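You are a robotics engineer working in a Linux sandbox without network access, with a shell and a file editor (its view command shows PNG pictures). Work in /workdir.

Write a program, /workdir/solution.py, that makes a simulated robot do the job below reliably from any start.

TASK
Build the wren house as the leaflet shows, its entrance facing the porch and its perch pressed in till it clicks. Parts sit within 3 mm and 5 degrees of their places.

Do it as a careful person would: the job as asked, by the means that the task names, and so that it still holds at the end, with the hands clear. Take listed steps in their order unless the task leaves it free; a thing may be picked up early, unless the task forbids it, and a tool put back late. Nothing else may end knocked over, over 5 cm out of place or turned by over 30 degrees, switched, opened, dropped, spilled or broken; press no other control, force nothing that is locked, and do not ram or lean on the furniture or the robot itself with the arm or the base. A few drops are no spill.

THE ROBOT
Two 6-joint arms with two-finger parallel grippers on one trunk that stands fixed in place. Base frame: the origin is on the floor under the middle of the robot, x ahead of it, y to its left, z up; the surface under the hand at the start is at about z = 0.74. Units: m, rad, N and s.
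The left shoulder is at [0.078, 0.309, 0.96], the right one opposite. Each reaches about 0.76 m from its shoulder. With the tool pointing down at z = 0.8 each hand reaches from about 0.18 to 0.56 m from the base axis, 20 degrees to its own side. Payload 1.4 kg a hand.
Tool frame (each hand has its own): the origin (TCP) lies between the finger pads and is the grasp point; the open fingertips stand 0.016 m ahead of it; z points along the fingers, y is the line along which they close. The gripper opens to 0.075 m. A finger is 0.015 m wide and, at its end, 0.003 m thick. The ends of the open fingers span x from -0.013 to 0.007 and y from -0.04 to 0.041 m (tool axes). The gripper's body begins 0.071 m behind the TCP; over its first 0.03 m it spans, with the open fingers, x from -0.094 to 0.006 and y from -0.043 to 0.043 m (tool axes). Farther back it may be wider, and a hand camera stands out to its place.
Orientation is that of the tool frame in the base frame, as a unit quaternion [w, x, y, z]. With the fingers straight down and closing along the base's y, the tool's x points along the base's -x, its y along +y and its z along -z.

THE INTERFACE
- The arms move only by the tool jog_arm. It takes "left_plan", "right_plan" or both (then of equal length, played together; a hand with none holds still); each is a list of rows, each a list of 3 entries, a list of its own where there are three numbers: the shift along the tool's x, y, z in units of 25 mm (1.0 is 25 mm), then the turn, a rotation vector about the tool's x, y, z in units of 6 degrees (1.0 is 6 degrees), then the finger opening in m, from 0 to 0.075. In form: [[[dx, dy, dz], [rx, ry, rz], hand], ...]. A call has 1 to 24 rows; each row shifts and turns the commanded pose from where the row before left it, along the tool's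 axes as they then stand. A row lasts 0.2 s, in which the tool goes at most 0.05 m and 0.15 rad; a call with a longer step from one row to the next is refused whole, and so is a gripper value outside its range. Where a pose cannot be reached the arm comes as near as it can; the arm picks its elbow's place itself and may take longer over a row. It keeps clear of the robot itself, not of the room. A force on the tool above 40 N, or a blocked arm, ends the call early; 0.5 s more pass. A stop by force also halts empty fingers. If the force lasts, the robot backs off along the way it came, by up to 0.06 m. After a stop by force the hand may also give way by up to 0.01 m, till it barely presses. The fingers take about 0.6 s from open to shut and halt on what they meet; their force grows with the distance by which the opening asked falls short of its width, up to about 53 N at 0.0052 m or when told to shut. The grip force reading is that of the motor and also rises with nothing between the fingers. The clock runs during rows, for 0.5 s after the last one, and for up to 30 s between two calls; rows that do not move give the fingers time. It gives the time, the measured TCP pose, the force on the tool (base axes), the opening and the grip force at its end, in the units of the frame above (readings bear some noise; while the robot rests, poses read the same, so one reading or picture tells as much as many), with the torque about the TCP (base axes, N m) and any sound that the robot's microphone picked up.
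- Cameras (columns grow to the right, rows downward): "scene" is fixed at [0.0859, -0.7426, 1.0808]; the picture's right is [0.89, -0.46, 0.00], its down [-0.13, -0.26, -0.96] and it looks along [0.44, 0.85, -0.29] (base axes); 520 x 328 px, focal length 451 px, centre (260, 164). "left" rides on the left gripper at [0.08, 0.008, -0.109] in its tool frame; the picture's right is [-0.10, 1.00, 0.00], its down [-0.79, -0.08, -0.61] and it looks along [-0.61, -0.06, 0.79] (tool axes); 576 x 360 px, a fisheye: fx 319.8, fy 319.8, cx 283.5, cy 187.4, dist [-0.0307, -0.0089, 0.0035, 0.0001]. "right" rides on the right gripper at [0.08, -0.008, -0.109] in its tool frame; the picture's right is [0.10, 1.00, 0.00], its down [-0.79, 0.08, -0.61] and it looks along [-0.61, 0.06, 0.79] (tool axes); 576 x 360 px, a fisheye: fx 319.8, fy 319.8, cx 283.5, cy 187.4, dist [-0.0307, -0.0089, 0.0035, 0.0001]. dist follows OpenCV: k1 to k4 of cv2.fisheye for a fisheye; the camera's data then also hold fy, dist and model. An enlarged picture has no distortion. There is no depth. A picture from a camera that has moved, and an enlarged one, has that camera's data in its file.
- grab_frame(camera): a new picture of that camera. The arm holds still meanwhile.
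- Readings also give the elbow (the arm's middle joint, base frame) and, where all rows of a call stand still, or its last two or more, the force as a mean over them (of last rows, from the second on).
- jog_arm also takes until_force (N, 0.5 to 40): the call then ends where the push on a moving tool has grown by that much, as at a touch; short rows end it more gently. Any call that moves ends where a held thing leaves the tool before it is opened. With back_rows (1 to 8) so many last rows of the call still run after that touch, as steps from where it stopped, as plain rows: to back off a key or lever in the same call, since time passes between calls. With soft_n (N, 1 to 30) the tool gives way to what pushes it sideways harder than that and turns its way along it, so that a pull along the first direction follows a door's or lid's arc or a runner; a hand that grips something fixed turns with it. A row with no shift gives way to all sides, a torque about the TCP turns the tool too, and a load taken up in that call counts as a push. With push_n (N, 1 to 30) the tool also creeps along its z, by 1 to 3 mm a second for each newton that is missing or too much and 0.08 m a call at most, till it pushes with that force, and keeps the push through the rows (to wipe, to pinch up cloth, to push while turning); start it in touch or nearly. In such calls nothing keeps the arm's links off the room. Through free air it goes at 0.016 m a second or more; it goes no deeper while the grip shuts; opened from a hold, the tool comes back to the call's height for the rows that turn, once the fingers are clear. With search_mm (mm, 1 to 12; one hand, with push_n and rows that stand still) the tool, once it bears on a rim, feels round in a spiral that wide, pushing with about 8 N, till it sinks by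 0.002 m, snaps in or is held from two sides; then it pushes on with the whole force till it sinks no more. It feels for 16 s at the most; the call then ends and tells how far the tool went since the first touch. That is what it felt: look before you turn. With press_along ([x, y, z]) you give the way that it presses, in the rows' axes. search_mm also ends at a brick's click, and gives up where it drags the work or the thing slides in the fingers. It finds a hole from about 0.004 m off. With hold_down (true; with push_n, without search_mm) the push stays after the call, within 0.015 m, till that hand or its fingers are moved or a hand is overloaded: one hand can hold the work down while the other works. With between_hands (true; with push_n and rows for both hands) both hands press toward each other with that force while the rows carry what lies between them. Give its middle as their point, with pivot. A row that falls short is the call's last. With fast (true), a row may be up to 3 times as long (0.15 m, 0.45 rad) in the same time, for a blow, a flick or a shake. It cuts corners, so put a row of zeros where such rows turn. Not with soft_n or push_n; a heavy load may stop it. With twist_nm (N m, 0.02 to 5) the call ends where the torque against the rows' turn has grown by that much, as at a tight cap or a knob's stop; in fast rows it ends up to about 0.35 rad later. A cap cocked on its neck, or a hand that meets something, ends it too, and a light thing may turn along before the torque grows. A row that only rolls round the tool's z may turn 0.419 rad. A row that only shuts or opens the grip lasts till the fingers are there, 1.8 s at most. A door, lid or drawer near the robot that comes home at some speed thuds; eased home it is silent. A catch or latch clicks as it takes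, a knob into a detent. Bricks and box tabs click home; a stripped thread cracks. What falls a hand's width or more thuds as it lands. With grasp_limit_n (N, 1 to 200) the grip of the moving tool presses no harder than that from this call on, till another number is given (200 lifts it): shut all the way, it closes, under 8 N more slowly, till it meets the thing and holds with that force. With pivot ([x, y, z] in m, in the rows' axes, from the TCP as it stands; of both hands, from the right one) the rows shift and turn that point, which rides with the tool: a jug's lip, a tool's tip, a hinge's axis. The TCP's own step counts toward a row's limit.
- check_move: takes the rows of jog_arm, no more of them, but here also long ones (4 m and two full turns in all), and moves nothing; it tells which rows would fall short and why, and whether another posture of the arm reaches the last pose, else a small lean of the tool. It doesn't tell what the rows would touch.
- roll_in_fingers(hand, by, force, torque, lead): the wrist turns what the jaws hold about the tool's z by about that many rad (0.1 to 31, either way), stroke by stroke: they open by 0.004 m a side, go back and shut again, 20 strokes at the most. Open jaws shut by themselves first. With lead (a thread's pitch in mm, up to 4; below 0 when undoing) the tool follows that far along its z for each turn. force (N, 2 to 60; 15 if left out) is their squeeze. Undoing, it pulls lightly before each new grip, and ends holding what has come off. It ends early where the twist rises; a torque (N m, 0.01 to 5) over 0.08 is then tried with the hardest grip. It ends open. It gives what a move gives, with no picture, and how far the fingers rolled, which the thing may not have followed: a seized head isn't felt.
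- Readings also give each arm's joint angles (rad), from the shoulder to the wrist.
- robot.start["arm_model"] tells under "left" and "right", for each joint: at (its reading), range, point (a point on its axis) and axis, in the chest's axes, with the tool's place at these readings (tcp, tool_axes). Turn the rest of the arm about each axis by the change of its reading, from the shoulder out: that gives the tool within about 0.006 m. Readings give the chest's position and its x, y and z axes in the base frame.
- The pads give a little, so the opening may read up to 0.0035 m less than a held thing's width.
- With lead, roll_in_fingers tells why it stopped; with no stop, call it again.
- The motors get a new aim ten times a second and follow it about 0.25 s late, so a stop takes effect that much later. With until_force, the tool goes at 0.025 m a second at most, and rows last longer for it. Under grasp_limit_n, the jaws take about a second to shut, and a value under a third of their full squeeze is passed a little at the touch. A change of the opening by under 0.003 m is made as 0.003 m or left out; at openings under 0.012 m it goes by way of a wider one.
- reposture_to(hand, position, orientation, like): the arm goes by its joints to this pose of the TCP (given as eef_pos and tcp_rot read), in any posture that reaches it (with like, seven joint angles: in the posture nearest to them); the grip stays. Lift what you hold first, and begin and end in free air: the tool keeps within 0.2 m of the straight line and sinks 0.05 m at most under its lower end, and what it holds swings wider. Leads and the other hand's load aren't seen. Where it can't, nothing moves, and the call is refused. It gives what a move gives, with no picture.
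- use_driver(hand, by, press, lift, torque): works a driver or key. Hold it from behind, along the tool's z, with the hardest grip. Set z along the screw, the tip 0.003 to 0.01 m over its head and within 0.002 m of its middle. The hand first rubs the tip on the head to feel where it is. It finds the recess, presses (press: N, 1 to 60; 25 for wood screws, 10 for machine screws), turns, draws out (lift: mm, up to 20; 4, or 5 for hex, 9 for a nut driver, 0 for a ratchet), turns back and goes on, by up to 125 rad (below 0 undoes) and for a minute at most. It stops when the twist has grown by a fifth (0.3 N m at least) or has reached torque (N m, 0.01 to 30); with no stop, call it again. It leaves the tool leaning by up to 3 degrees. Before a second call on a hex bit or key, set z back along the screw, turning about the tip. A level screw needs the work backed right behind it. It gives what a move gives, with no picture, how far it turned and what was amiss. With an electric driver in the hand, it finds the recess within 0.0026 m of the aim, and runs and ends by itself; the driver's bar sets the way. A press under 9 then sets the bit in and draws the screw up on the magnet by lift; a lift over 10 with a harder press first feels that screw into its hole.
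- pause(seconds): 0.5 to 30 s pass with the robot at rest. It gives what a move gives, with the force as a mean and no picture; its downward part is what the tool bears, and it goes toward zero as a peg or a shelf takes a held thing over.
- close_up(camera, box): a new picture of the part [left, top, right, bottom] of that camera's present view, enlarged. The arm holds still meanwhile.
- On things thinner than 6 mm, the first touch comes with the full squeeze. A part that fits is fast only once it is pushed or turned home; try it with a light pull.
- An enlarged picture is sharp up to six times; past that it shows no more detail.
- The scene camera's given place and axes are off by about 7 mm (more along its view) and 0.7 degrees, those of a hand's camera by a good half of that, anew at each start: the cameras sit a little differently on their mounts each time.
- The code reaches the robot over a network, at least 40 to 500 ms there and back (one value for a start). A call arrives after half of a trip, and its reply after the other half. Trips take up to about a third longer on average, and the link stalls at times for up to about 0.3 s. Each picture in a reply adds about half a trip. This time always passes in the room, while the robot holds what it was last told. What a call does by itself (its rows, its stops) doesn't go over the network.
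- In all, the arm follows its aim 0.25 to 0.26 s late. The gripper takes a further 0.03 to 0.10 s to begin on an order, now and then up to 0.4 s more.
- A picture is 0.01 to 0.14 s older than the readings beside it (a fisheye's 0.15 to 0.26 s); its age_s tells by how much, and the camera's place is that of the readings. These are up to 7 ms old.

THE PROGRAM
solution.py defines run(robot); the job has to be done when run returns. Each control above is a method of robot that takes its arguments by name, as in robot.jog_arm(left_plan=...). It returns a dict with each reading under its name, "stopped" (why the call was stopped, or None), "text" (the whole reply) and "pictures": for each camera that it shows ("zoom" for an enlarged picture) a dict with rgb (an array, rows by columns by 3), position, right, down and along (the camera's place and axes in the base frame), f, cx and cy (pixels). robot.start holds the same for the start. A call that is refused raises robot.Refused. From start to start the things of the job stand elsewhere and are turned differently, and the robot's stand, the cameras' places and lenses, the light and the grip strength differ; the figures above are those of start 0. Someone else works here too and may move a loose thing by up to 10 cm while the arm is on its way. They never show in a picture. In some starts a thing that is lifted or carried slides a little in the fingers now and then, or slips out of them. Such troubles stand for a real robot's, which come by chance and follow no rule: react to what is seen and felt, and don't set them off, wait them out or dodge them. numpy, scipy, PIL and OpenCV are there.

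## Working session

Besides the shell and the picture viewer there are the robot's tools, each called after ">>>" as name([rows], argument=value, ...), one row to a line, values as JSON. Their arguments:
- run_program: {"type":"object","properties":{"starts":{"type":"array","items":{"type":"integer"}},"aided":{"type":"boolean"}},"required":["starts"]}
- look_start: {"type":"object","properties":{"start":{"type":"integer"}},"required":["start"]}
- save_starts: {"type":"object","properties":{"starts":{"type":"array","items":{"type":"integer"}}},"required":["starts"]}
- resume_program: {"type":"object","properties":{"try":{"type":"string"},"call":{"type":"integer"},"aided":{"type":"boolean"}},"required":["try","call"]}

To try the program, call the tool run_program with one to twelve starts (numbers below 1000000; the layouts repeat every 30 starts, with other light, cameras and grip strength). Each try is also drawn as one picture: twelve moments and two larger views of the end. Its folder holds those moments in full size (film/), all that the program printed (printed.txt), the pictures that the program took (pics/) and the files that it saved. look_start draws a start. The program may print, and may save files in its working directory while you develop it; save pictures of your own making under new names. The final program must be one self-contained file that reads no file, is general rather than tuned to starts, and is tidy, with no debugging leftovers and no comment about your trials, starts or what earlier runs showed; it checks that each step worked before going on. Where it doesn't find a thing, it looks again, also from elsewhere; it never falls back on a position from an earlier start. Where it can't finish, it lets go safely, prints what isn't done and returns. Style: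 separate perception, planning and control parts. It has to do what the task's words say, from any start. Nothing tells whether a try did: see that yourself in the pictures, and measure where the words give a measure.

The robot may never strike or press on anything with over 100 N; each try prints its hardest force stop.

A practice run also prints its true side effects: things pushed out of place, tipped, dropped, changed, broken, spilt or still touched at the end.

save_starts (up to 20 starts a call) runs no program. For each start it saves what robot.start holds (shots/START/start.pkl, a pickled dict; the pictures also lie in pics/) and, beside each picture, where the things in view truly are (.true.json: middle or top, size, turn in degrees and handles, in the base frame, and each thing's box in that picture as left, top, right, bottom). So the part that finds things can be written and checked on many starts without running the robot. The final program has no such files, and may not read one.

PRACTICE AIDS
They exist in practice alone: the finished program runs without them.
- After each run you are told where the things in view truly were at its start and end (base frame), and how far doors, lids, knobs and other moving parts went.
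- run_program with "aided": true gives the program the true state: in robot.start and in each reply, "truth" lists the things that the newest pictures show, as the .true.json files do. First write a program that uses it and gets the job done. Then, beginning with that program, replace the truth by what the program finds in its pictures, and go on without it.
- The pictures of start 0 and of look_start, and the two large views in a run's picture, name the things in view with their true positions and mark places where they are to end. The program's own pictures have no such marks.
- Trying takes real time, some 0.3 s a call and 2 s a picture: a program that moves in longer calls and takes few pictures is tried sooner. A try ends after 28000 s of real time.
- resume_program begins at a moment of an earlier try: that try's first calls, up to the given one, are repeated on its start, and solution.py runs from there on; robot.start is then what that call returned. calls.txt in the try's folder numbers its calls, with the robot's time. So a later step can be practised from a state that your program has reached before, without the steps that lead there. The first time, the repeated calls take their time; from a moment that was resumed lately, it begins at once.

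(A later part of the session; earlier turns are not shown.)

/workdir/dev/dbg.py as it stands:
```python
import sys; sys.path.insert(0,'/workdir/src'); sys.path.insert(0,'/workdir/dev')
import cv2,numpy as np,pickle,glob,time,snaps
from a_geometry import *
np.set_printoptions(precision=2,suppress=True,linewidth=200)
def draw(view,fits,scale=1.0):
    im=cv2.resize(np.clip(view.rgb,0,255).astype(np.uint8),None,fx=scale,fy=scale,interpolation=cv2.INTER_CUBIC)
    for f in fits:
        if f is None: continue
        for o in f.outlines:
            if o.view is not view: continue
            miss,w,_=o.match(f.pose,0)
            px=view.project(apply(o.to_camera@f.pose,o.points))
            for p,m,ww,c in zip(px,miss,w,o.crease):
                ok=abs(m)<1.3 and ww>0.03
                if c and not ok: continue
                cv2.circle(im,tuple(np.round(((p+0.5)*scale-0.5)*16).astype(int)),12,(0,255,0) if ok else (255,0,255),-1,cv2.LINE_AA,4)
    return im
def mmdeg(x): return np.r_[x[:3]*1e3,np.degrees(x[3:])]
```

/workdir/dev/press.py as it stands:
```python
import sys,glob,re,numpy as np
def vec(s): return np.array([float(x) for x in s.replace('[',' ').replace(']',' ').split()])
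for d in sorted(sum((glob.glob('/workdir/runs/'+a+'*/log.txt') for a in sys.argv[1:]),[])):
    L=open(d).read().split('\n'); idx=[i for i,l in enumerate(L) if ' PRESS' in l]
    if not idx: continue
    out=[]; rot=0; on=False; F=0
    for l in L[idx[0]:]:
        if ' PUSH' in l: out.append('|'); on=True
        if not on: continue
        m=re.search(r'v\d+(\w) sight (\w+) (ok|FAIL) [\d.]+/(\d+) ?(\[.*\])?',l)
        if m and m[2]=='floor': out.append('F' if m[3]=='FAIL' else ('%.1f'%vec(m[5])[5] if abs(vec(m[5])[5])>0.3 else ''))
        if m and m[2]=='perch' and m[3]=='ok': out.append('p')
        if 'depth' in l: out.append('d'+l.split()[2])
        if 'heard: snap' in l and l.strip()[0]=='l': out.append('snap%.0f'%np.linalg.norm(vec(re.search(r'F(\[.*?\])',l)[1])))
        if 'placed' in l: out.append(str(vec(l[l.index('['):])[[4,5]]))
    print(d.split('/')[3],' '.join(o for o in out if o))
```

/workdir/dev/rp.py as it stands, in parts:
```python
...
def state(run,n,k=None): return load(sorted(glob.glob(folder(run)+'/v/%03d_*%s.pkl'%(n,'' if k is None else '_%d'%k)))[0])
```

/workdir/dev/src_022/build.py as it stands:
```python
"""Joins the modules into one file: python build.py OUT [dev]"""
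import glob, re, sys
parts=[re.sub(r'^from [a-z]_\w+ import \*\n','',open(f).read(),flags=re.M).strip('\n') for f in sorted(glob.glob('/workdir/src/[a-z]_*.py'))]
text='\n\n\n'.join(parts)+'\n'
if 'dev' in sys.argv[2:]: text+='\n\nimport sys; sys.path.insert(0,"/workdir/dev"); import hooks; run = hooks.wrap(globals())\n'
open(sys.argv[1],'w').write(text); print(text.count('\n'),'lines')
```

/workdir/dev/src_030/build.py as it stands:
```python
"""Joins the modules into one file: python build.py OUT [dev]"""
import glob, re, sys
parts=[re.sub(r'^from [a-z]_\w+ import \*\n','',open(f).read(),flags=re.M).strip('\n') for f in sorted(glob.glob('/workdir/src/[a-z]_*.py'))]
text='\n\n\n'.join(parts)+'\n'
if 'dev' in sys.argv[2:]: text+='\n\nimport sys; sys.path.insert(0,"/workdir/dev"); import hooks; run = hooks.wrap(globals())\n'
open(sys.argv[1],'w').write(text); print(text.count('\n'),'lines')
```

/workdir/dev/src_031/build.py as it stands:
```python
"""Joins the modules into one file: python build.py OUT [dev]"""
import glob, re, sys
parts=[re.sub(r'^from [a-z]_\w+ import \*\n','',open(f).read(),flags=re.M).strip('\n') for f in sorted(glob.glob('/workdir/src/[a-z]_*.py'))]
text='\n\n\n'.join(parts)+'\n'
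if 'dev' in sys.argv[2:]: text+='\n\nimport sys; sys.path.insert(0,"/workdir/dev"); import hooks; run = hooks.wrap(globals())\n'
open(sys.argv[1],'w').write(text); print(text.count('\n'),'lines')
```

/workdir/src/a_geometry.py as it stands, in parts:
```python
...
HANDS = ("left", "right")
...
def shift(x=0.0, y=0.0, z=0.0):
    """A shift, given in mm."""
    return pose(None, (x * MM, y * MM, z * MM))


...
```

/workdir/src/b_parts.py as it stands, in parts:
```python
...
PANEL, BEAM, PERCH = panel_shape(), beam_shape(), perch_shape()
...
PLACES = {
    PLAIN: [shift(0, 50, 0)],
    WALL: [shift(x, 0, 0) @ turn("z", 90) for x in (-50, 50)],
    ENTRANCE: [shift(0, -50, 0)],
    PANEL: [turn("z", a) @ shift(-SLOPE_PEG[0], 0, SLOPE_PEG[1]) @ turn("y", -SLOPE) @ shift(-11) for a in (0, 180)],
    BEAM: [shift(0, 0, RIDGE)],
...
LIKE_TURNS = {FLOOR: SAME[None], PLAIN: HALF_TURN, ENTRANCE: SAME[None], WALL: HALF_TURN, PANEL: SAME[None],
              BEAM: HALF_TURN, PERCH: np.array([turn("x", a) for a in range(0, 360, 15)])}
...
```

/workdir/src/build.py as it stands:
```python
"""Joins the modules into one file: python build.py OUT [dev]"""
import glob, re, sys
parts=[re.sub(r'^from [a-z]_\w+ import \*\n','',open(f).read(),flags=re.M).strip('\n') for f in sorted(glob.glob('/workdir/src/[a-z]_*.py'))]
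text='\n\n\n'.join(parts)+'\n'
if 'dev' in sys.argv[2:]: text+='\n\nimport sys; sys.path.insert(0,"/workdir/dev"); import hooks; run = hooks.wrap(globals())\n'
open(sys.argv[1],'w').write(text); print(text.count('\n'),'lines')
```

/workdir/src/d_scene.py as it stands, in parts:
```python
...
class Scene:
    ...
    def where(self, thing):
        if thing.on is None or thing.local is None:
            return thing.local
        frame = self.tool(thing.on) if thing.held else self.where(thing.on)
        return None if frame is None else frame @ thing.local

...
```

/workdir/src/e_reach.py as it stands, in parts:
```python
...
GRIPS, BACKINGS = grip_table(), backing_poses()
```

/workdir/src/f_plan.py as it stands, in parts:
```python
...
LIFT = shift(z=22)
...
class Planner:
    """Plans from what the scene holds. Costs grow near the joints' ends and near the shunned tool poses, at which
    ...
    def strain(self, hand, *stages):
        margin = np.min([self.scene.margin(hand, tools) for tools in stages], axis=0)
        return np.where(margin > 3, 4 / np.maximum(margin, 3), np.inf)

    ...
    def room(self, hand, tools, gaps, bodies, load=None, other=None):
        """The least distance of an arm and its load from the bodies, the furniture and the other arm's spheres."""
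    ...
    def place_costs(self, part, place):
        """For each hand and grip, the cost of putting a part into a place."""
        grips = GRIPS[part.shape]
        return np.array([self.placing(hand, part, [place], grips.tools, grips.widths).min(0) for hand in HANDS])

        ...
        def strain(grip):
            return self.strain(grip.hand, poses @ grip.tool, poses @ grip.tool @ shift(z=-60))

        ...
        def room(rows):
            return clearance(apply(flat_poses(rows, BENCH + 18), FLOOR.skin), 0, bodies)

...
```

```bash
cd /workdir; sed -n 1,140p runs/034_start0/log.txt | cut -c1-170 | sed -n 28,140p
```

```text
         v001r search roof panel ok 0.96/249  s-1
         v003r sight roof panel ok 0.92/245 [ 0.9  1.9 -0.3  0.2 -0.  -0.1] s1
         v004r sight roof panel ok 0.92/245 [-0.9 -1.6  0.8 -0.1  0.  -0.1] s1
         v005l sight roof panel ok 0.81/48 [-0.9  0.7  0.4  0.1  0.1  0. ] s0
         v007l sight roof panel ok 0.82/106 [ 0.8  1.7 -1.4  0.1 -0.1 -0.1] s1
         v008l sight roof panel ok 0.94/244 [ 0.3 -1.8  0.7 -0.2  0.   0.1] s1
         v004r search ridge beam ok 0.97/173  s-1
         v001r sight ridge beam ok 1.00/40 [ 0.8 -0.1  0.1 -0.  -0.   0. ] s1
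         v003r sight ridge beam ok 0.94/79 [-1.5  0.9  0.4  0.1  0.2  0.1] s1
         v005l sight ridge beam ok 0.94/188 [ 0.1 -1.1  1.  -0.2 -0.   0. ] s1
         v008l sight ridge beam ok 0.87/82 [ 0.7  0.7 -0.8  0.1 -0.   0. ] s0
         v001r search_wide tray ok 0.82/375  s0
         v001r search_wide leaflet ok 0.75/383  s0
         v001r sight tray ok 0.84/84 [-0.4  0.5 -0.3  0.   0.1 -0.1] s0
         v003r sight tray ok 0.99/105 [-0.2 -1.5 -0.3 -0.1 -0.1  0. ] s1
         v004r sight tray ok 0.82/205 [ 0.9  0.9  0.6  0.1  0.  -0. ] s1
         v005l sight tray ok 0.78/150 [ 0.9 -1.3  0.4 -0.1 -0.1 -0.1] s0
         v007l sight tray ok 0.98/55 [-0.4  1.3 -0.2  0.1  0.   0.1] s1
         v008l sight tray ok 0.95/93 [-2.4  1.5 -2.3  0.1  0.2  0.1] s8
         v004r search perch ok 0.94/115  s-1
  20.1 #16 LAY_FLOOR 
  20.1 #16 TAKE floor grip[ -0.  -77.8   4.    0.  180.    0. ]
       l p[ 239.8  344.2 1003.3] lag[ 0.3 -0.1  0.4  0.  -0.1  0.1] F[1.  0.  0.6] gap 52.0   
       l p[370.6  48.7 798.6] lag[-0.8 -1.2 -0.5 -0.   0.2  0.3] F[-2.   1.4  0.2] gap 52.0   
         v009l sight floor FAIL 0.23/85  
!! the floor is not seen where it should be
  49.6 #19 WITHDRAW left
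  49.6 #19 WITHDRAW right
  49.6 #19 FIND floor
         v010l search floor ok 0.98/396 [24.6 69.5 -0.9 -0.2 -0.2 -0.9] s-1
         v011l sight floor ok 0.98/420 [ 0.1  0.1 -0.1 -0.1 -0.1 -0. ] s2
  49.6 #21 LAY_FLOOR 
  49.6 #21 TAKE floor grip[ -0.  -77.8   4.    0.  180.    0. ]
       l p[371.6  48.7 799. ] lag[-1.   0.4 -0.1  0.  -0.1  0. ] F[-0.7  0.2  0.4] gap 52.0   
       l p[442.5  47.2 796.6] lag[ 1.2 -2.1  1.4  0.3  0.  -0. ] F[ 2.1 -1.3  0.5] gap 52.0   
       l p[442.3  47.3 796.3] lag[ 0.2 -0.1  0.3  0.   0.  -0. ] F[ 0.2 -0.4 -0.5] gap 52.0   
         v012l sight floor ok 0.96/362 [-0.7 -1.1  0.5 -0.2  0.  -0.1] s3
       l p[445.7  46.3 769.4] lag[-2.   1.6 -2.1 -0.2 -0.   0. ] F[-1.8  1.3  0.9] gap 52.0   
         v013l sight floor ok 0.93/344 [-0.3 -0.1 -0.5 -0.1  0.  -0. ] s2
       l p[444.5  46.4 761.5] lag[-1.8  0.4  0.7 -0.1 -0.5 -0.1] F[-0.4 -1.   0.3] gap 52.0   
       l p[443.8  48.7 760.8] lag[0.5 0.4 1.4 0.1 0.  0.1] F[ 1.  -0.5  0. ] gap 52.0   
       l p[443.3  48.8 762. ] lag[ 0.7 -0.1  0.2 -0.   0.4  0.1] F[-0.1  0.9 -0.8] gap 52.0   
       l p[442.6  49.2 762.2] lag[ 0.6 -0.6 -0.2 -0.1 -0.1 -0. ] F[ 1.5 -1.1 -0.3] gap 44.2   
       l p[428.9  57.1 763. ] lag[ 1.6 -0.  -0.5  0.1  0.2  0.6] F[ 2.6 -1.2 -2.1] gap 44.2   
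  81.0 #32 RELEASE floor 
       l p[429.6  56.7 763.2] lag[-0.5 -0.7 -0.3  0.1 -0.1 -0. ] F[ 0.1 -0.5 -0.7] gap 52.2   
  82.1 #33 WITHDRAW left 
       l p[430.4  56.3 799.5] lag[-0.5 -0.8 -0.2  0.3 -0.1  0. ] F[-0.2  0.2 -0.4] gap 52.2   
         v014l sight floor ok 1.00/377 [ 0.5 -1.2  1.  -0.2  0.2 -0.1] s0
  83.9 #35 FETCH plain gable
  83.9 #35 TAKE plain gable grip[ -0.   0. 115.   0. 180.   0.]
       l p[429.9  56.7 800.5] lag[ 0.5  0.8  0.2  0.   0.1 -0.5] F[ 2.5 -1.6 -0.7] gap 34.2   
       l p[557.4 292.6 914.9] lag[-1.9 14.9 -1.  -3.5 -0.  -0.4] F[-4.9  0.  -1.6] gap 34.2   
         v015l sight rack ok 0.83/502 [-3.5 -0.8  2.4 -0.7  0.3  0. ] s12
!! a straight move is out of reach
  90.2 #38 WITHDRAW left
  90.2 #38 WITHDRAW right
  90.2 #38 FETCH plain gable
  90.2 #38 TAKE plain gable grip[   2.8   -0.   116.  -178.5    0.    23.5]
       l p[517.7 351.  957.7] lag[ 59.2  20.5 -60.1  15.    0.9  93.2] F[ 2.1 -0.7  0.1] gap 34.2   left hand out of reach, approached as far as the arm can: row 14 (row 
       l p[500.  372.7 927.9] lag[ 44.6  36.  -25.1   3.3   3.4  62. ] F[-4.3 -0.4 -0.5] gap 34.2   
       l p[526.8 425.1 915.3] lag[-0.6  5.1 -0.3 -1.1 -0.2  0.3] F[-3.8 -0.7 -0.5] gap 34.2   
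         v016l sight rack ok 0.85/299 [-3.4 -1.   2.6 -0.3 -0.3  0.1] s16
       l p[533.9 362.5 880.6] lag[ 1.4  3.9  2.6 -0.6 -0.1  0.5] F[ 2.3  0.6 -0.8] gap 34.2   
         v017l sight rack ok 0.88/505 [-0.  -0.2  0.4 -0.  -0.1  0. ] s2
       l p[537.2 358.4 881.8] lag[ 0.2  1.  -0.9  0.1  0.3 -0. ] F[-1.4  1.  -0.2] gap 34.2   
       l p[537.6 358.2 881.8] lag[ 0.2 -0.3 -0.1  0.   0.1 -0.2] F[-1.8  0.   0.1] gap 9.4   
 105.7 #46 WITHDRAW left
       l p[537.5 358.5 919.2] lag[-0.5  0.2 -1.1  0.4 -0.1 -0.1] F[-0.3  0.7  0.1] gap 0.0  stopped in row 5 (left hand): the held thing left the tool; the comman 
!! the plain gable slipped out of the fingers
 108.1 #47 WITHDRAW left
       l p[542.4 376.1 927.1] lag[ 1.1 -6.6  0.9  1.6  0.1 -0.5] F[-5.2 -0.8 -1.3] gap 0.0   
 109.5 #48 WITHDRAW right
 109.5 #48 FIND plain gable
         v018l sight rack ok 0.84/297 [ 0.2 -2.2  0.7 -0.3 -0.1 -0.1] s5
         v018l search plain gable ok 0.87/151 [  1.4  -0.2 -14.4  -0.6  -0.1   0. ] s-1
         v019l sight plain gable ok 0.97/173 [-0.1 -0.2 -0.  -0.   0.   0.1] s1
 109.5 #50 FETCH plain gable
 109.5 #50 TAKE plain gable grip[   0.   -0.  115. -180.    0.    0.]
       l p[534.8 292.2 914.7] lag[ 0.2  9.9 -0.7 -1.8  0.3  0.3] F[-3.7  0.1 -0.9] gap 0.0   
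       l p[531.6 291.6 912.7] lag[ 0.3  3.1  2.2 -0.7 -0.  -0.2] F[ 0.5  0.3 -0.1] gap 34.0   
         v020l sight plain gable ok 0.98/209 [ 0.4  0.6  0.4  0.2 -0.1  0. ] s1
       l p[536.2 357.2 881.9] lag[-1.2  2.4  0.4 -0.6 -0.2 -0.3] F[-3.5 -0.6  0.3] gap 34.0   
         v021l sight plain gable ok 0.93/200 [-1.  -0.2 -0.1  0.1  0.  -0.1] s5
       l p[536.4 359.4 877.4] lag[ 1.6  1.7  2.5 -0.3  0.1  0. ] F[3.  0.4 0.3] gap 34.0   
       l p[535.8 361.5 877.3] lag[-0.6  2.2  2.6 -0.3  0.2  0. ] F[ 0.8 -0.7  0.1] gap 34.0   
       l p[539.7 362.8 882.4] lag[-1.5 -1.9 -2.5  0.5 -0.2 -0.1] F[-3.3  0.2 -0.7] gap 34.0   
       l p[539.1 359.8 879.7] lag[ 1.4 -1.   0.2  0.1  0.1  0.1] F[1.8 0.7 0.3] gap 34.0   
       l p[537.  361.  879.5] lag[ 0.   1.   0.4 -0.2 -0.1  0.2] F[ 3.7  0.4 -0.1] gap 34.0   
       l p[537.6 361.7 880.6] lag[-0.7 -0.7 -1.1  0.2 -0.2 -0.1] F[1.5 0.4 0.7] gap 9.4   
 125.1 #61 WITHDRAW left
       l p[542.6 363.3 915.7] lag[-1.  -5.   0.9  1.2 -0.3 -0. ] F[-4.8 -0.4 -2.2] gap 9.4   
 126.6 #62 DELIVER plain gable
       l p[424.7 197.3 917.8] lag[ 4.5  2.1 -4.  -0.4  1.2 -0.6] F[ 1.6  0.2 -0.4] gap 9.4   
   => DROP plain gable [421.9 195.2 802.1]
       l p[424.7 196.9 917.5] lag[ 0.3 -0.3  0.3  0.  -0.   0.1] F[ 2.6 -0.7 -0.1] gap 21.4   
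       l p[424.6 196.8 917.5] lag[ 0.1  0.   0.  -0.   0.   0. ] F[ 2.2 -0.4  0.2] gap 21.4   
       l p[425.2 195.8 919. ] lag[ 0.4 -1.2 -1.6  0.4  0.2  0.3] F[0.7 0.1 0.1] gap 4.7   
!! a move was refused: row 1 steps farther than a row can; nothing moved
 133.1 #66 WITHDRAW left
 133.1 #66 WITHDRAW right
 133.1 #66 DELIVER plain gable
       l p[363.1 165.6 913. ] lag[ 7.   0.5 -8.2  0.7  1.4  0.4] F[-1.7 -0.1 12.9] gap 4.7   
         v022l sight floor ok 0.89/376 [ 2.5  2.4 -2.   0.5 -0.3  0.2] s13
 135.3 #68 WATCH right plain gable
       r p[448.6  15.  944.5] lag[-0.7  1.6  0.7 -0.2 -0.1 -0.1] F[-2.6 -0.7 -0.7] gap 75.0   
         v023r sight floor ok 0.86/362 [ 0.1  0.5  1.4  0.2 -0.1 -0. ] s1
         v023r sight plain gable FAIL 0.21/41  
       r p[ 291.8  -19.4 1033.1] lag[ 0.6 -2.2  0.5  0.3 -0.2 -0.3] F[ 0.9  1.2 -0.3] gap 75.0   
         v024r sight floor ok 0.97/399 [ 0.1 -0.2  1.1  0.1 -0.  -0. ] s2
         v024r sight plain gable FAIL 0.20/28  
         v025l sight floor ok 0.87/368 [ 0.4  0.2 -0.2 -0.  -0.   0. ] s3
!! the plain gable is not seen where it should be
```

```bash
cd /workdir; rm dev/DROP; cd src; python build.py ../solution.py dev; grep -n "STEPS_PER_PART = " ../solution.py
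```

```text
2602 lines
2155:    STEPS_PER_PART = 24
```

>>> run_program(starts=[263,242,244,246,251,253,259,267])

```text
start 263: the program ran to its end; ended at 481 s after 334 calls; force stops 0; side effects: none; picture: runs/035_start263/film.png
truly, at the start (base frame, m): wren house floor middle [0.42, 0.072, 0.749], turned -14.0 degrees; plain gable middle [0.551, 0.352, 0.828], turned -93.0 degrees; entrance gable middle [0.481, 0.356, 0.828], turned -93.0 degrees; wren house wall middle [0.406, 0.36, 0.803], turned -93.0 degrees; roof panel middle [0.47, -0.127, 0.759], turned 48.0 degrees; wren house wall middle [0.336, 0.363, 0.803], turned -93.0 degrees; roof panel middle [0.523, -0.327, 0.759], turned -12.0 degrees; ridge beam middle [0.339, -0.189, 0.758], turned 1.0 degrees; perch middle [0.393, -0.25, 0.755], turned -138.0 degrees; slotted wall board middle [0.441, 0.358, 0.752], turned -93.0 degrees; roof parts board middle [0.44, -0.223, 0.751], turned -89.0 degrees
truly, at the end (base frame, m): wren house floor middle [0.373, 0.043, 0.749], turned 153.0 degrees; plain gable middle [0.343, -0.015, 0.821], turned 153.0 degrees; entrance gable middle [0.389, 0.073, 0.821], turned 153.0 degrees; roof panel middle [0.321, 0.053, 0.868], turned 152.0 degrees; wren house wall middle [0.411, 0.007, 0.796], turned -117.0 degrees; roof panel middle [0.412, 0.006, 0.868], turned -28.0 degrees; ridge beam middle [0.366, 0.03, 0.892], turned -27.0 degrees; perch middle [0.398, 0.09, 0.794], turned 153.0 degrees; slotted wall board middle [0.441, 0.358, 0.752], turned -93.0 degrees; roof parts board middle [0.44, -0.222, 0.751], turned -89.0 degrees
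the roof panel slipped out of the fingers

start 242: the program ran to its end; ended at 499 s after 267 calls; force stops 0; side effects: none; picture: runs/035_start242/film.png
truly, at the start (base frame, m): wren house floor middle [0.368, 0.057, 0.749], turned 31.0 degrees; plain gable middle [0.448, 0.349, 0.828], turned -82.0 degrees; entrance gable middle [0.379, 0.34, 0.828], turned -82.0 degrees; wren house wall middle [0.305, 0.329, 0.803], turned -82.0 degrees; roof panel middle [0.374, -0.161, 0.759], turned 82.0 degrees; wren house wall middle [0.235, 0.32, 0.803], turned -82.0 degrees; roof panel middle [0.409, -0.286, 0.759], turned -106.0 degrees; ridge beam middle [0.244, -0.185, 0.758], turned -1.0 degrees; perch middle [0.237, -0.3, 0.776], turned 89.0 degrees; roof parts board middle [0.343, -0.222, 0.751], turned -91.0 degrees; slotted wall board middle [0.339, 0.334, 0.752], turned -82.0 degrees; wren house leaflet middle [0.652, -0.03, 0.873], turned -78.0 degrees
truly, at the end (base frame, m): wren house floor middle [0.371, 0.05, 0.749], turned 30.0 degrees; plain gable middle [0.339, 0.106, 0.821], turned 30.0 degrees; entrance gable middle [0.389, 0.021, 0.821], turned 30.0 degrees; wren house wall middle [0.32, 0.038, 0.796], turned -60.0 degrees; roof panel middle [0.408, 0.089, 0.868], turned 30.0 degrees; roof panel middle [0.319, 0.038, 0.868], turned -150.0 degrees; ridge beam middle [0.364, 0.064, 0.892], turned 30.0 degrees; perch middle [0.398, 0.004, 0.794], turned 30.0 degrees; slotted wall board middle [0.339, 0.334, 0.752], turned -82.0 degrees; roof parts board middle [0.343, -0.222, 0.751], turned -91.0 degrees
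the ridge beam is not seen where it should be

start 244: the program ran to its end; ended at 490 s after 289 calls; force stops 0; side effects: none; picture: runs/035_start244/film.png
truly, at the start (base frame, m): wren house floor middle [0.37, 0.094, 0.749], turned 137.0 degrees; plain gable middle [0.447, 0.341, 0.828], turned -97.0 degrees; entrance gable middle [0.377, 0.35, 0.828], turned -97.0 degrees; wren house wall middle [0.303, 0.359, 0.803], turned -97.0 degrees; roof panel middle [0.397, -0.111, 0.759], turned -90.0 degrees; wren house wall middle [0.233, 0.368, 0.803], turned -97.0 degrees; roof panel middle [0.383, -0.263, 0.759], turned -5.0 degrees; ridge beam middle [0.242, -0.135, 0.758], turned 0.0 degrees; perch middle [0.267, -0.264, 0.755], turned -23.0 degrees; roof parts board middle [0.342, -0.17, 0.751], turned -90.0 degrees; slotted wall board middle [0.338, 0.355, 0.752], turned -97.0 degrees
truly, at the end (base frame, m): wren house floor middle [0.375, 0.091, 0.749], turned 163.0 degrees; plain gable middle [0.357, 0.03, 0.821], turned 163.0 degrees; entrance gable middle [0.385, 0.125, 0.821], turned 163.0 degrees; wren house wall middle [0.323, 0.092, 0.796], turned 73.0 degrees; roof panel middle [0.42, 0.062, 0.868], turned -17.0 degrees; roof panel middle [0.322, 0.092, 0.868], turned 163.0 degrees; ridge beam middle [0.37, 0.077, 0.892], turned -17.0 degrees; slotted wall board middle [0.338, 0.355, 0.752], turned -97.0 degrees; roof parts board middle [0.342, -0.17, 0.751], turned -90.0 degrees

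start 246: the program ran to its end; ended at 454 s after 304 calls; force stops 0; side effects: none; picture: runs/035_start246/film.png
truly, at the start (base frame, m): wren house floor middle [0.525, 0.112, 0.749], turned 14.0 degrees; plain gable middle [0.601, 0.359, 0.828], turned -83.0 degrees; entrance gable middle [0.532, 0.351, 0.828], turned -83.0 degrees; wren house wall middle [0.457, 0.342, 0.803], turned -83.0 degrees; roof panel middle [0.559, -0.082, 0.759], turned 77.0 degrees; wren house wall middle [0.388, 0.334, 0.803], turned -83.0 degrees; roof panel middle [0.518, -0.242, 0.759], turned -93.0 degrees; ridge beam middle [0.39, -0.085, 0.758], turned -141.0 degrees; perch middle [0.499, -0.172, 0.755], turned 100.0 degrees; slotted wall board middle [0.492, 0.346, 0.752], turned -83.0 degrees; roof parts board middle [0.467, -0.178, 0.751], turned -93.0 degrees
truly, at the end (base frame, m): wren house floor middle [0.425, 0.102, 0.749], turned 29.0 degrees; plain gable middle [0.394, 0.158, 0.821], turned -151.0 degrees; entrance gable middle [0.442, 0.072, 0.821], turned 29.0 degrees; roof panel middle [0.463, 0.14, 0.868], turned 29.0 degrees; wren house wall middle [0.375, 0.091, 0.796], turned 119.0 degrees; roof panel middle [0.373, 0.09, 0.868], turned -151.0 degrees; ridge beam middle [0.418, 0.115, 0.892], turned -150.0 degrees; perch middle [0.451, 0.055, 0.794], turned 29.0 degrees; slotted wall board middle [0.492, 0.346, 0.752], turned -83.0 degrees; roof parts board middle [0.467, -0.178, 0.751], turned -93.0 degrees
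the roof panel is not seen where it should be

start 251: the program ran to its end; ended at 472 s after 292 calls; force stops 0; side effects: none; picture: runs/035_start251/film.png
truly, at the start (base frame, m): wren house floor middle [0.451, 0.011, 0.749], turned -80.0 degrees; plain gable middle [0.55, 0.325, 0.828], turned -90.0 degrees; entrance gable middle [0.48, 0.324, 0.828], turned -90.0 degrees; wren house wall middle [0.405, 0.324, 0.803], turned -90.0 degrees; roof panel middle [0.487, -0.216, 0.759], turned -89.0 degrees; wren house wall middle [0.335, 0.323, 0.803], turned -90.0 degrees; roof panel middle [0.511, -0.355, 0.759], turned 156.0 degrees; ridge beam middle [0.334, -0.216, 0.758], turned -156.0 degrees; perch middle [0.365, -0.377, 0.755], turned 104.0 degrees; slotted wall board middle [0.44, 0.324, 0.752], turned -90.0 degrees; roof parts board middle [0.433, -0.276, 0.751], turned -89.0 degrees
truly, at the end (base frame, m): wren house floor middle [0.352, -0.021, 0.749], turned -14.0 degrees; plain gable middle [0.368, 0.042, 0.821], turned -14.0 degrees; entrance gable middle [0.344, -0.054, 0.821], turned -14.0 degrees; wren house wall middle [0.405, -0.019, 0.796], turned 76.0 degrees; roof panel middle [0.406, -0.019, 0.868], turned -14.0 degrees; wren house wall middle [0.308, 0.006, 0.796], turned 76.0 degrees; roof panel middle [0.306, 0.007, 0.868], turned 166.0 degrees; ridge beam middle [0.356, -0.006, 0.892], turned -14.0 degrees; perch middle [0.339, -0.072, 0.794], turned -14.0 degrees; slotted wall board middle [0.44, 0.324, 0.752], turned -90.0 degrees; roof parts board middle [0.433, -0.276, 0.751], turned -89.0 degrees

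start 253: the program ran to its end; ended at 416 s after 230 calls; force stops 0; side effects: none; picture: runs/035_start253/film.png
truly, at the start (base frame, m): wren house floor middle [0.306, 0.092, 0.749], turned 50.0 degrees; plain gable middle [0.447, 0.375, 0.828], turned -93.0 degrees; entrance gable middle [0.377, 0.379, 0.828], turned -93.0 degrees; wren house wall middle [0.302, 0.384, 0.803], turned -93.0 degrees; roof panel middle [0.393, -0.119, 0.759], turned 57.0 degrees; wren house wall middle [0.232, 0.388, 0.803], turned -93.0 degrees; roof panel middle [0.419, -0.306, 0.759], turned 68.0 degrees; ridge beam middle [0.234, -0.128, 0.758], turned 172.0 degrees; perch middle [0.267, -0.302, 0.755], turned 58.0 degrees; roof parts board middle [0.338, -0.206, 0.751], turned -94.0 degrees; slotted wall board middle [0.337, 0.382, 0.752], turned -93.0 degrees; wren house leaflet middle [0.636, 0.046, 0.873], turned -95.0 degrees
truly, at the end (base frame, m): wren house floor middle [0.323, 0.065, 0.749], turned 32.0 degrees; plain gable middle [0.288, 0.12, 0.821], turned -148.0 degrees; entrance gable middle [0.342, 0.035, 0.821], turned 32.0 degrees; wren house wall middle [0.357, 0.104, 0.796], turned 122.0 degrees; roof panel middle [0.359, 0.104, 0.868], turned 32.0 degrees; wren house wall middle [0.272, 0.05, 0.796], turned 122.0 degrees; roof panel middle [0.271, 0.05, 0.868], turned -148.0 degrees; ridge beam middle [0.234, -0.128, 0.758], turned 172.0 degrees; perch middle [0.27, -0.303, 0.755], turned -22.0 degrees; slotted wall board middle [0.337, 0.382, 0.752], turned -93.0 degrees; roof parts board middle [0.338, -0.206, 0.751], turned -94.0 degrees
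no grip on the ridge beam leads to its place
no grip on the ridge beam leads to its place
no grip on the ridge beam leads to its place
no grip on the ridge beam leads to its place
no grip on the ridge beam leads to its place
no grip on the ridge beam leads to its place
no grip on the ridge beam leads to its place
no grip on the ridge beam leads to its place
no grip on the ridge beam leads to its place
no grip on the ridge beam leads to its place
no grip on the ridge beam leads to its place
no grip on the ridge beam leads to its place
Not in place: ridge beam, perch. Last setback: no grip on the ridge beam leads to its place.

start 259: the program ran to its end; ended at 434 s after 284 calls; force stops 0; side effects: none; picture: runs/035_start259/film.png
truly, at the start (base frame, m): wren house floor middle [0.402, 0.089, 0.749], turned 37.0 degrees; plain gable middle [0.499, 0.335, 0.828], turned -96.0 degrees; entrance gable middle [0.429, 0.342, 0.828], turned -96.0 degrees; wren house wall middle [0.355, 0.349, 0.803], turned -96.0 degrees; roof panel middle [0.406, -0.126, 0.759], turned -123.0 degrees; wren house wall middle [0.285, 0.356, 0.803], turned -96.0 degrees; roof panel middle [0.444, -0.316, 0.759], turned -26.0 degrees; ridge beam middle [0.291, -0.203, 0.758], turned 6.0 degrees; perch middle [0.298, -0.318, 0.776], turned 96.0 degrees; roof parts board middle [0.394, -0.228, 0.751], turned -84.0 degrees; slotted wall board middle [0.389, 0.346, 0.752], turned -96.0 degrees
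truly, at the end (base frame, m): wren house floor middle [0.405, 0.089, 0.749], turned 37.0 degrees; plain gable middle [0.367, 0.141, 0.821], turned 37.0 degrees; entrance gable middle [0.426, 0.062, 0.821], turned 37.0 degrees; wren house wall middle [0.436, 0.131, 0.796], turned 127.0 degrees; roof panel middle [0.438, 0.132, 0.868], turned 37.0 degrees; wren house wall middle [0.357, 0.071, 0.796], turned 127.0 degrees; roof panel middle [0.355, 0.071, 0.868], turned -143.0 degrees; ridge beam middle [0.397, 0.102, 0.892], turned 38.0 degrees; perch middle [0.437, 0.047, 0.794], turned -143.0 degrees; slotted wall board middle [0.389, 0.346, 0.752], turned -96.0 degrees; roof parts board middle [0.394, -0.228, 0.751], turned -84.0 degrees

start 267: the program ran to its end; ended at 622 s after 338 calls; force stops 0; side effects: none; picture: runs/035_start267/film.png
truly, at the start (base frame, m): wren house floor middle [0.456, -0.004, 0.749], turned 10.0 degrees; plain gable middle [0.551, 0.284, 0.828], turned -94.0 degrees; entrance gable middle [0.481, 0.29, 0.828], turned -94.0 degrees; wren house wall middle [0.406, 0.295, 0.803], turned -94.0 degrees; roof panel middle [0.388, -0.186, 0.759], turned 100.0 degrees; wren house wall middle [0.336, 0.301, 0.803], turned -94.0 degrees; roof panel middle [0.545, -0.359, 0.759], turned 123.0 degrees; ridge beam middle [0.353, -0.316, 0.758], turned -81.0 degrees; perch middle [0.385, -0.365, 0.755], turned -123.0 degrees; roof parts board middle [0.449, -0.282, 0.751], turned -87.0 degrees; slotted wall board middle [0.441, 0.293, 0.752], turned -94.0 degrees
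truly, at the end (base frame, m): wren house floor middle [0.366, -0.036, 0.749], turned 15.0 degrees; plain gable middle [0.349, 0.026, 0.821], turned -165.0 degrees; entrance gable middle [0.375, -0.069, 0.821], turned 15.0 degrees; wren house wall middle [0.41, -0.009, 0.796], turned 105.0 degrees; roof panel middle [0.412, -0.008, 0.868], turned 15.0 degrees; wren house wall middle [0.314, -0.035, 0.796], turned 105.0 degrees; roof panel middle [0.312, -0.035, 0.868], turned -165.0 degrees; ridge beam middle [0.362, -0.021, 0.892], turned 15.0 degrees; perch middle [0.38, -0.087, 0.794], turned -165.0 degrees; slotted wall board middle [0.441, 0.293, 0.752], turned -94.0 degrees; roof parts board middle [0.449, -0.282, 0.751], turned -87.0 degrees
a straight move is out of reach
the perch slipped out of the fingers
```

```bash
cd /workdir; python dev/s.py 035 | cut -c1-220 | uniq -f2; python dev/press.py 035; grep -n "FETCH ridge" -A8 runs/035_start253/log.txt | head -40 | cut -c1-200
```

```text
035_start242  pla(0.5,0.2) wal(0.2,0.2) wal(0.3,0.2) ent(0.6,0.1) roo(0.6,0.3) roo(1.2,0.2)
  336.1 #179 TAKE !! the ridge beam is not seen where it should be
   rid(0.3,0.4) <snap> perx2(0.6,0.4) | 489.1 #265 WITHDRAW
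035_start244  pla(0.3,0.3) wal(0.1,0.1) wal(0.5,0.2) ent(0.1,0.1) roo(1.2,0.7) roo(1.2,0.3) rid(0.3,0.1) laydown <snap> perx2(1.9,0.3) | 479.3 #287 WITHDRAW
035_start246  pla(0.3,0.2) wal(0.4,0.2) wal(0.6,0.3) ent(0.5,0.1) roo(0.7,0.2)
  253.0 #164 TAKE !! the roof panel is not seen where it should be
   roo(1.0,0.0) rid(0.5,0.2) laydown <snap> perx2(1.2,0.3) | 443.6 #302 WITHDRAW
035_start251  pla(0.5,0.2) wal(0.5,0.2) wal(0.4,0.7) entx2(0.6,0.1) roo(1.4,0.1) roo(1.1,0.2) rid(0.8,0.2) <snap> perx2(2.0,0.2) | 459.8 #289 WITHDRAW
035_start253  pla(0.4,0.2) wal(0.5,0.4) wal(0.4,0.2) entx2(0.7,0.3) roo(1.4,0.3) roo(2.3,0.2)
  379.8 #202 FETCH !! no grip on the ridge beam leads to its place
  
  390.1 #208 FETCH !! no grip on the ridge beam leads to its place
  
  390.1 #210 FETCH !! no grip on the ridge beam leads to its place
  
  390.1 #212 FETCH !! no grip on the ridge beam leads to its place
  
  390.1 #214 FETCH !! no grip on the ridge beam leads to its place
  
  390.1 #216 FETCH !! no grip on the ridge beam leads to its place
  
  390.1 #218 FETCH !! no grip on the ridge beam leads to its place
  
  390.1 #220 FETCH !! no grip on the ridge beam leads to its place
  
  390.1 #222 FETCH !! no grip on the ridge beam leads to its place
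  
  390.1 #224 FETCH !! no grip on the ridge beam leads to its place
  
  390.1 #226 FETCH !! no grip on the ridge beam leads to its place
  
  390.1 #228 FETCH !! no grip on the ridge beam leads to its place
  
  390.1 #228 FIND !! Not in place: ridge beam, perch Last setback: no grip on the ridge beam leads to its place. | 390.1 #230 WITHDRAW
035_start259  plax3(0.4,0.3) wal(0.4,0.3) wal(0.6,0.1) ent(0.4,0.2) roo(0.5,0.1) roo(1.6,0.3) rid(1.1,0.1) <snap> perx2(5.6,0.5) | 424.3 #282 WITHDRAW
035_start263  pla(0.3,0.1) walx2(0.3,0.2) wal(0.5,0.1) ent(0.2,0.2) roox2(0.7,0.1)
  288.2 #200 DELIVER !! the roof panel slipped out of the fingers
   roo(1.2,0.3) rid(0.8,0.2) laydown <snap> perx2(0.9,0.5) | 472.0 #332 WITHDRAW
035_start267 
  71.5 #29 TAKE !! a straight move is out of reach
   pla(0.2,0.2) wal(0.4,0.3) wal(0.6,0.3) entx2(0.3,0.2) roo(0.8,0.3) roo(1.5,0.2) rid(0.9,0.2) laydown
  510.9 #276 DELIVER !! the perch slipped out of the fingers
   <snap> perx2(2.9,0.2) | 610.6 #336 WITHDRAW
035_start242 | snap14 -1.0 p d9.0 | p [0.4 0.1]
035_start244 | d7.8 | snap18 [-0.1  0.2]
035_start246 | d8.4 | snap19 0.6 [-0.1 -0.2]
035_start251 | d8.5 | snap18 [-0.2 -0.1]
035_start259 | -0.6 d8.3 | snap20 F [-0.4  0.1]
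035_start263 | 0.7 d7.9 | snap19 0.8 [-0.5 -0.1]
035_start267 | d10.5 | snap20 [ 0.2 -0. ]
341: 379.8 #202 FETCH ridge beam
342-!! no grip on the ridge beam leads to its place
343- 379.8 #202 WITHDRAW left
344-       l p[382.6 114.2 902.9] lag[ 0.3 -1.6  0.1  0.2  0.4 -0.1] F[-1.8 -0.3  0.4] gap 72.8   
345- 382.9 #203 WITHDRAW right
346- 382.9 #203 FIND ridge beam
347-         v065r sight floor ok 0.76/470 [-0.   0.1  0.1  0.  -0.  -0. ] s1
348-         v065r sight tray ok 1.00/60 [ 1.  -0.   0.2  0.  -0.  -0.1] s2
349-       l p[ 244.   411.  1005.1] lag[ 0.9  0.6 -0.1  0.   0.2  0.3] F[1.8 0.3 0.4] gap 72.8   
--
355: 390.1 #208 FETCH ridge beam
356-!! no grip on the ridge beam leads to its place
357- 390.1 #208 WITHDRAW left
358- 390.1 #208 WITHDRAW right
359- 390.1 #208 FIND ridge beam
360-         v068r sight floor ok 0.89/280 [ 0.1  0.1  0.2  0.  -0.  -0. ] s1
361-         v068r sight tray ok 0.96/109 [ 0.1  0.1 -0.   0.  -0.  -0. ] s1
362-         v068r search ridge beam ok 1.00/177 [ 0.2  0.2 -0.1 -0.1  0.   0. ] s-1
363-         v069r sight ridge beam ok 0.99/175 [-0.2  0.1 -0.   0.1 -0.   0. ] s3
364: 390.1 #210 FETCH ridge beam
365-!! no grip on the ridge beam leads to its place
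366- 390.1 #210 WITHDRAW left
367- 390.1 #210 WITHDRAW right
368- 390.1 #210 FIND ridge beam
369-         v070r sight floor ok 0.90/284 [ 0.   0.   0.1  0.  -0.  -0. ] s1
370-         v070r sight tray ok 0.96/108 [ 0.1  0.1 -0.   0.  -0.  -0. ] s0
371-         v070r search ridge beam ok 0.99/176 [ 0.2 -0.1 -0.  -0.   0.  -0. ] s-1
372-         v071r sight ridge beam ok 0.99/175 [-0.1  0.1 -0.   0.1 -0.  -0. ] s1
373: 390.1 #212 FETCH ridge beam
374-!! no grip on the ridge beam leads to its place
375- 390.1 #212 WITHDRAW left
376- 390.1 #212 WITHDRAW right
377- 390.1 #212 FIND ridge beam
378-         v072r sight floor ok 0.91/286 [-0.   0.   0.1  0.  -0.  -0. ] s1
379-         v072r sight tray ok 0.96/110 [ 0.1  0.  -0.   0.  -0.  -0. ] s0
380-         v072r search ridge beam ok 1.00/177 [ 0.2 -0.  -0.  -0.   0.   0. ] s-1
381-         v073r sight ridge beam ok 0.98/173 [-0.2  0.1 -0.   0.1 -0.  -0. ] s2
382: 390.1 #214 FETCH ridge beam
383-!! no grip on the ridge beam leads to its place
384- 390.1 #214 WITHDRAW left
```

View /workdir/runs/035_start253/film.png

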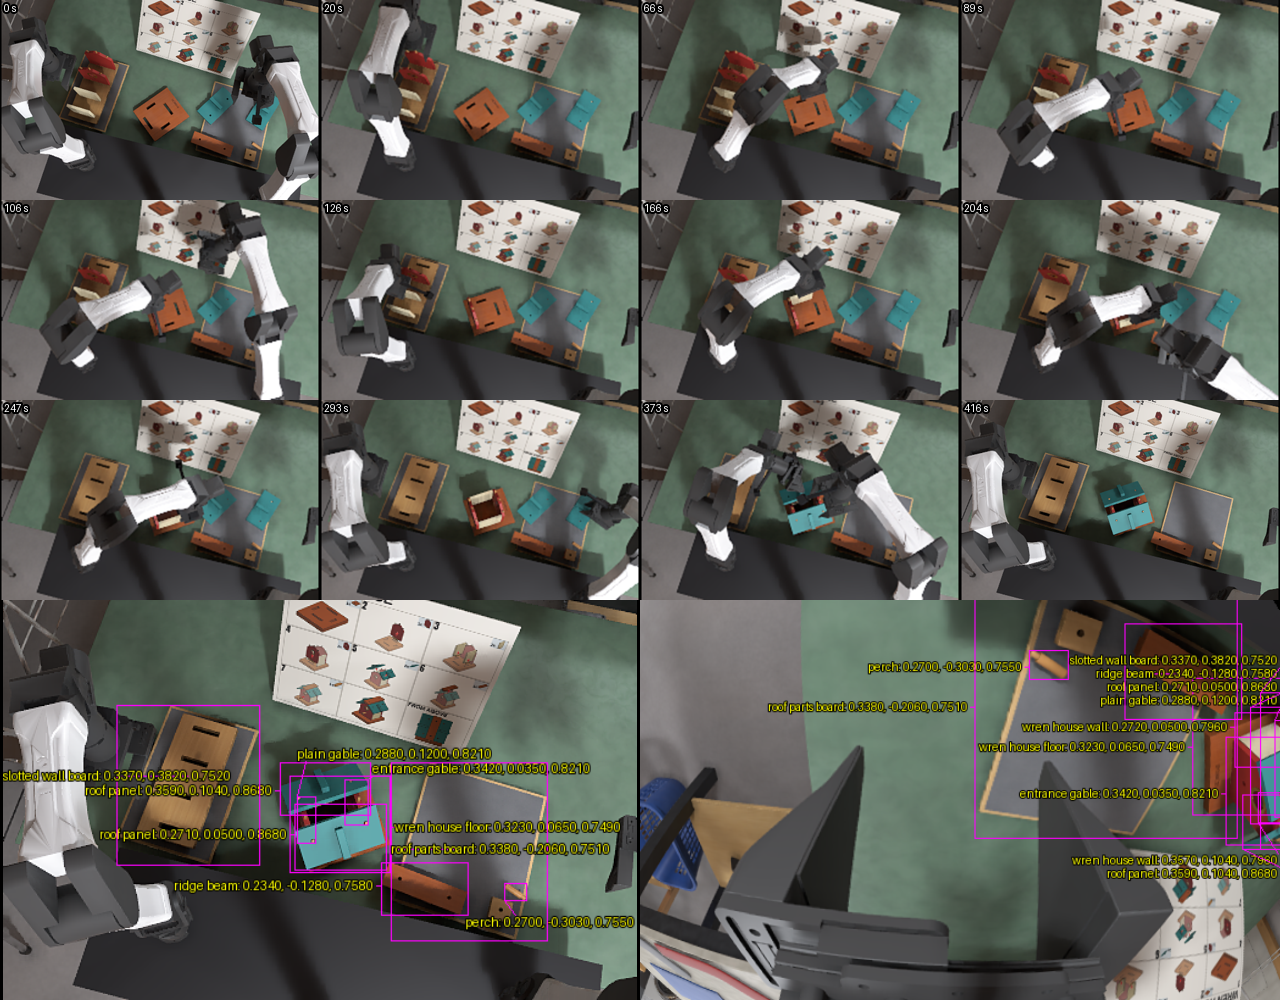

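```bash
cd /workdir/dev; cat > t.py <<'E'
from rp import *
np.set_printoptions(precision=2,suppress=True,linewidth=200)
sc,views,thing,D=state('035_start253',69)
P=Planner(sc); beam=[p for p in sc.parts if p.shape is BEAM][0]
print(sc.where(beam), sc.where(sc.house))
g=GRIPS[BEAM]; T=sc.where(beam)
for hand in HANDS:
    tools=(T@LIKE_TURNS[BEAM][:,None]@g.tools)
    st=P.strain(hand,tools,LIFT@tools)
    print(hand,'strain',st[:,:24])
    if not np.isfinite(st).any(): continue
    for name,bodies in (('all',sc.bodies(beam)),('nohouse',sc.bodies(beam,sc.house)),('none',[])):
        r=np.array([P.room(hand,shift(z=1.5)@t[:24],g.openings[:24],bodies) for t in tools])*1e3
        print(name,r)
print(P.place_costs(beam,PLACES[BEAM][0])[:,:24])
E
python t.py
```

```text
[[-0.99 -0.17  0.    0.22]
 [ 0.17 -0.99  0.   -0.14]
 [ 0.    0.    1.    0.75]
 [ 0.    0.    0.    1.  ]] [[ 0.86 -0.5   0.01  0.31]
 [ 0.5   0.86  0.    0.07]
 [-0.01  0.    1.    0.76]
 [ 0.    0.    0.    1.  ]]
left strain [[0.08 0.06 0.06 0.09 0.14  inf  inf  inf 0.07 0.06 0.06 0.09 0.19  inf  inf  inf 0.06 0.06 0.07 0.1   inf  inf  inf  inf]
 [ inf  inf  inf  inf  inf  inf  inf  inf  inf  inf  inf  inf  inf  inf  inf  inf  inf  inf  inf  inf  inf  inf  inf  inf]]
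all [[ -9.93 -10.73 -23.01 -17.72 -14.06 -17.05 -14.95 -24.02 -11.56 -14.97 -18.19 -21.95 -18.29 -21.29 -21.98 -32.56 -15.79 -19.2  -22.42 -26.18 -22.53 -25.52 -30.64 -40.49]
 [-26.3  -16.82 -14.71 -13.43 -13.49 -11.66  -9.17  -6.46 -18.72 -12.59 -11.98 -11.8   -9.98 -11.76  -4.94 -15.85 -11.85  -9.79  -7.75  -8.26  -7.52 -13.46 -12.84 -24.95]]
nohouse [[ -7.33 -10.73 -13.96 -17.72 -14.06 -17.05 -14.95 -24.02 -11.56 -14.97 -18.19 -21.95 -18.29 -21.29 -21.98 -32.56 -15.79 -19.2  -22.42 -26.18 -22.53 -25.52 -30.64 -40.49]
 [-26.3  -16.82 -14.71 -13.43 -13.49 -11.66  -9.17  -6.46 -18.72 -12.59 -11.98 -11.8   -9.98  -7.43  -4.94  -2.99 -11.85  -9.79  -7.75  -8.26  -5.75  -3.19  -0.7    1.24]]
none [[ -7.33 -10.73 -13.96 -17.72 -14.06 -17.05 -14.95 -24.02 -11.56 -14.97 -18.19 -21.95 -18.29 -21.29 -21.98 -32.56 -15.79 -19.2  -22.42 -26.18 -22.53 -25.52 -30.64 -40.49]
 [-26.3  -16.82 -14.71 -13.43 -13.49 -11.66  -9.17  -6.46 -18.72 -12.59 -11.98 -11.8   -9.98  -7.43  -4.94  -2.99 -11.85  -9.79  -7.75  -8.26  -5.75  -3.19  -0.7    1.24]]
right strain [[ inf  inf  inf  inf  inf  inf  inf  inf  inf  inf  inf  inf  inf  inf  inf  inf  inf  inf  inf  inf  inf  inf 0.69 1.02]
 [1.31 0.49 0.27 0.16 0.12 0.09 0.1  0.14 0.88 0.37 0.22 0.14 0.1  0.09 0.11 0.16 0.56 0.28 0.18 0.12 0.09 0.09 0.13 0.19]]
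all [[-39.21 -17.98 -23.01 -17.72 -14.06 -17.05 -14.95 -12.61 -22.44 -14.97 -18.19 -21.95 -18.29 -21.29 -18.39 -16.85 -15.79 -19.2  -22.42 -26.18 -22.53 -25.52 -19.08 -17.61]
 [-18.98 -16.82 -14.71 -13.43 -13.49 -11.66 -20.07 -51.33 -14.75 -12.59 -11.98 -11.8   -9.98 -11.76 -39.8  -43.82 -10.52  -9.79  -7.75  -8.26  -7.52 -14.04 -49.59 -34.97]]
nohouse [[ -7.33 -10.73 -13.96 -17.72 -14.06 -17.05 -14.95 -12.61 -11.56 -14.97 -18.19 -21.95 -18.29 -21.29 -18.39 -16.85 -15.79 -19.2  -22.42 -26.18 -22.53 -25.52 -19.08 -17.61]
 [-18.98 -16.82 -14.71 -13.43 -13.49 -11.66  -9.17  -6.46 -14.75 -12.59 -11.98 -11.8   -9.98  -7.43  -4.94  -2.99 -10.52  -9.79  -7.75  -8.26  -5.75  -3.19  -0.7    1.24]]
none [[ -7.33 -10.73 -13.96 -17.72 -14.06 -17.05 -14.95 -12.61 -11.56 -14.97 -18.19 -21.95 -18.29 -21.29 -18.39 -16.85 -15.79 -19.2  -22.42 -26.18 -22.53 -25.52 -19.08 -17.61]
 [-18.98 -16.82 -14.71 -13.43 -13.49 -11.66  -9.17  -6.46 -14.75 -12.59 -11.98 -11.8   -9.98  -7.43  -4.94  -2.99 -10.52  -9.79  -7.75  -8.26  -5.75  -3.19  -0.7    1.24]]
[[0.13 0.1  0.09 0.13 0.22 0.93  inf  inf 0.11 0.09 0.09 0.13 0.25  inf  inf  inf 0.1  0.08 0.09 0.14 0.31  inf  inf  inf]
 [0.13 0.15 0.19 0.28 0.63 0.38 0.29 0.25 0.12 0.14 0.18 0.31 0.42 0.29 0.23 0.2  0.11 0.14 0.18 0.37 0.33 0.23 0.19 0.17]]
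```

```bash
cd /workdir; grep -rn "STAND" src/*.py | cut -c1-170
```

```text
src/b_parts.py:217:STAND = Shape("stand", "grey").box(-80, 170, -500, 500, 827, 900).box(-70, 15, -45, 45, 890, 1600).done()
src/b_parts.py:220:FURNITURE = [(STAND, SAME), (Shape("bench", "grey").box(100, 1200, -1000, 1000, 600, BENCH).done(), SAME)]
```

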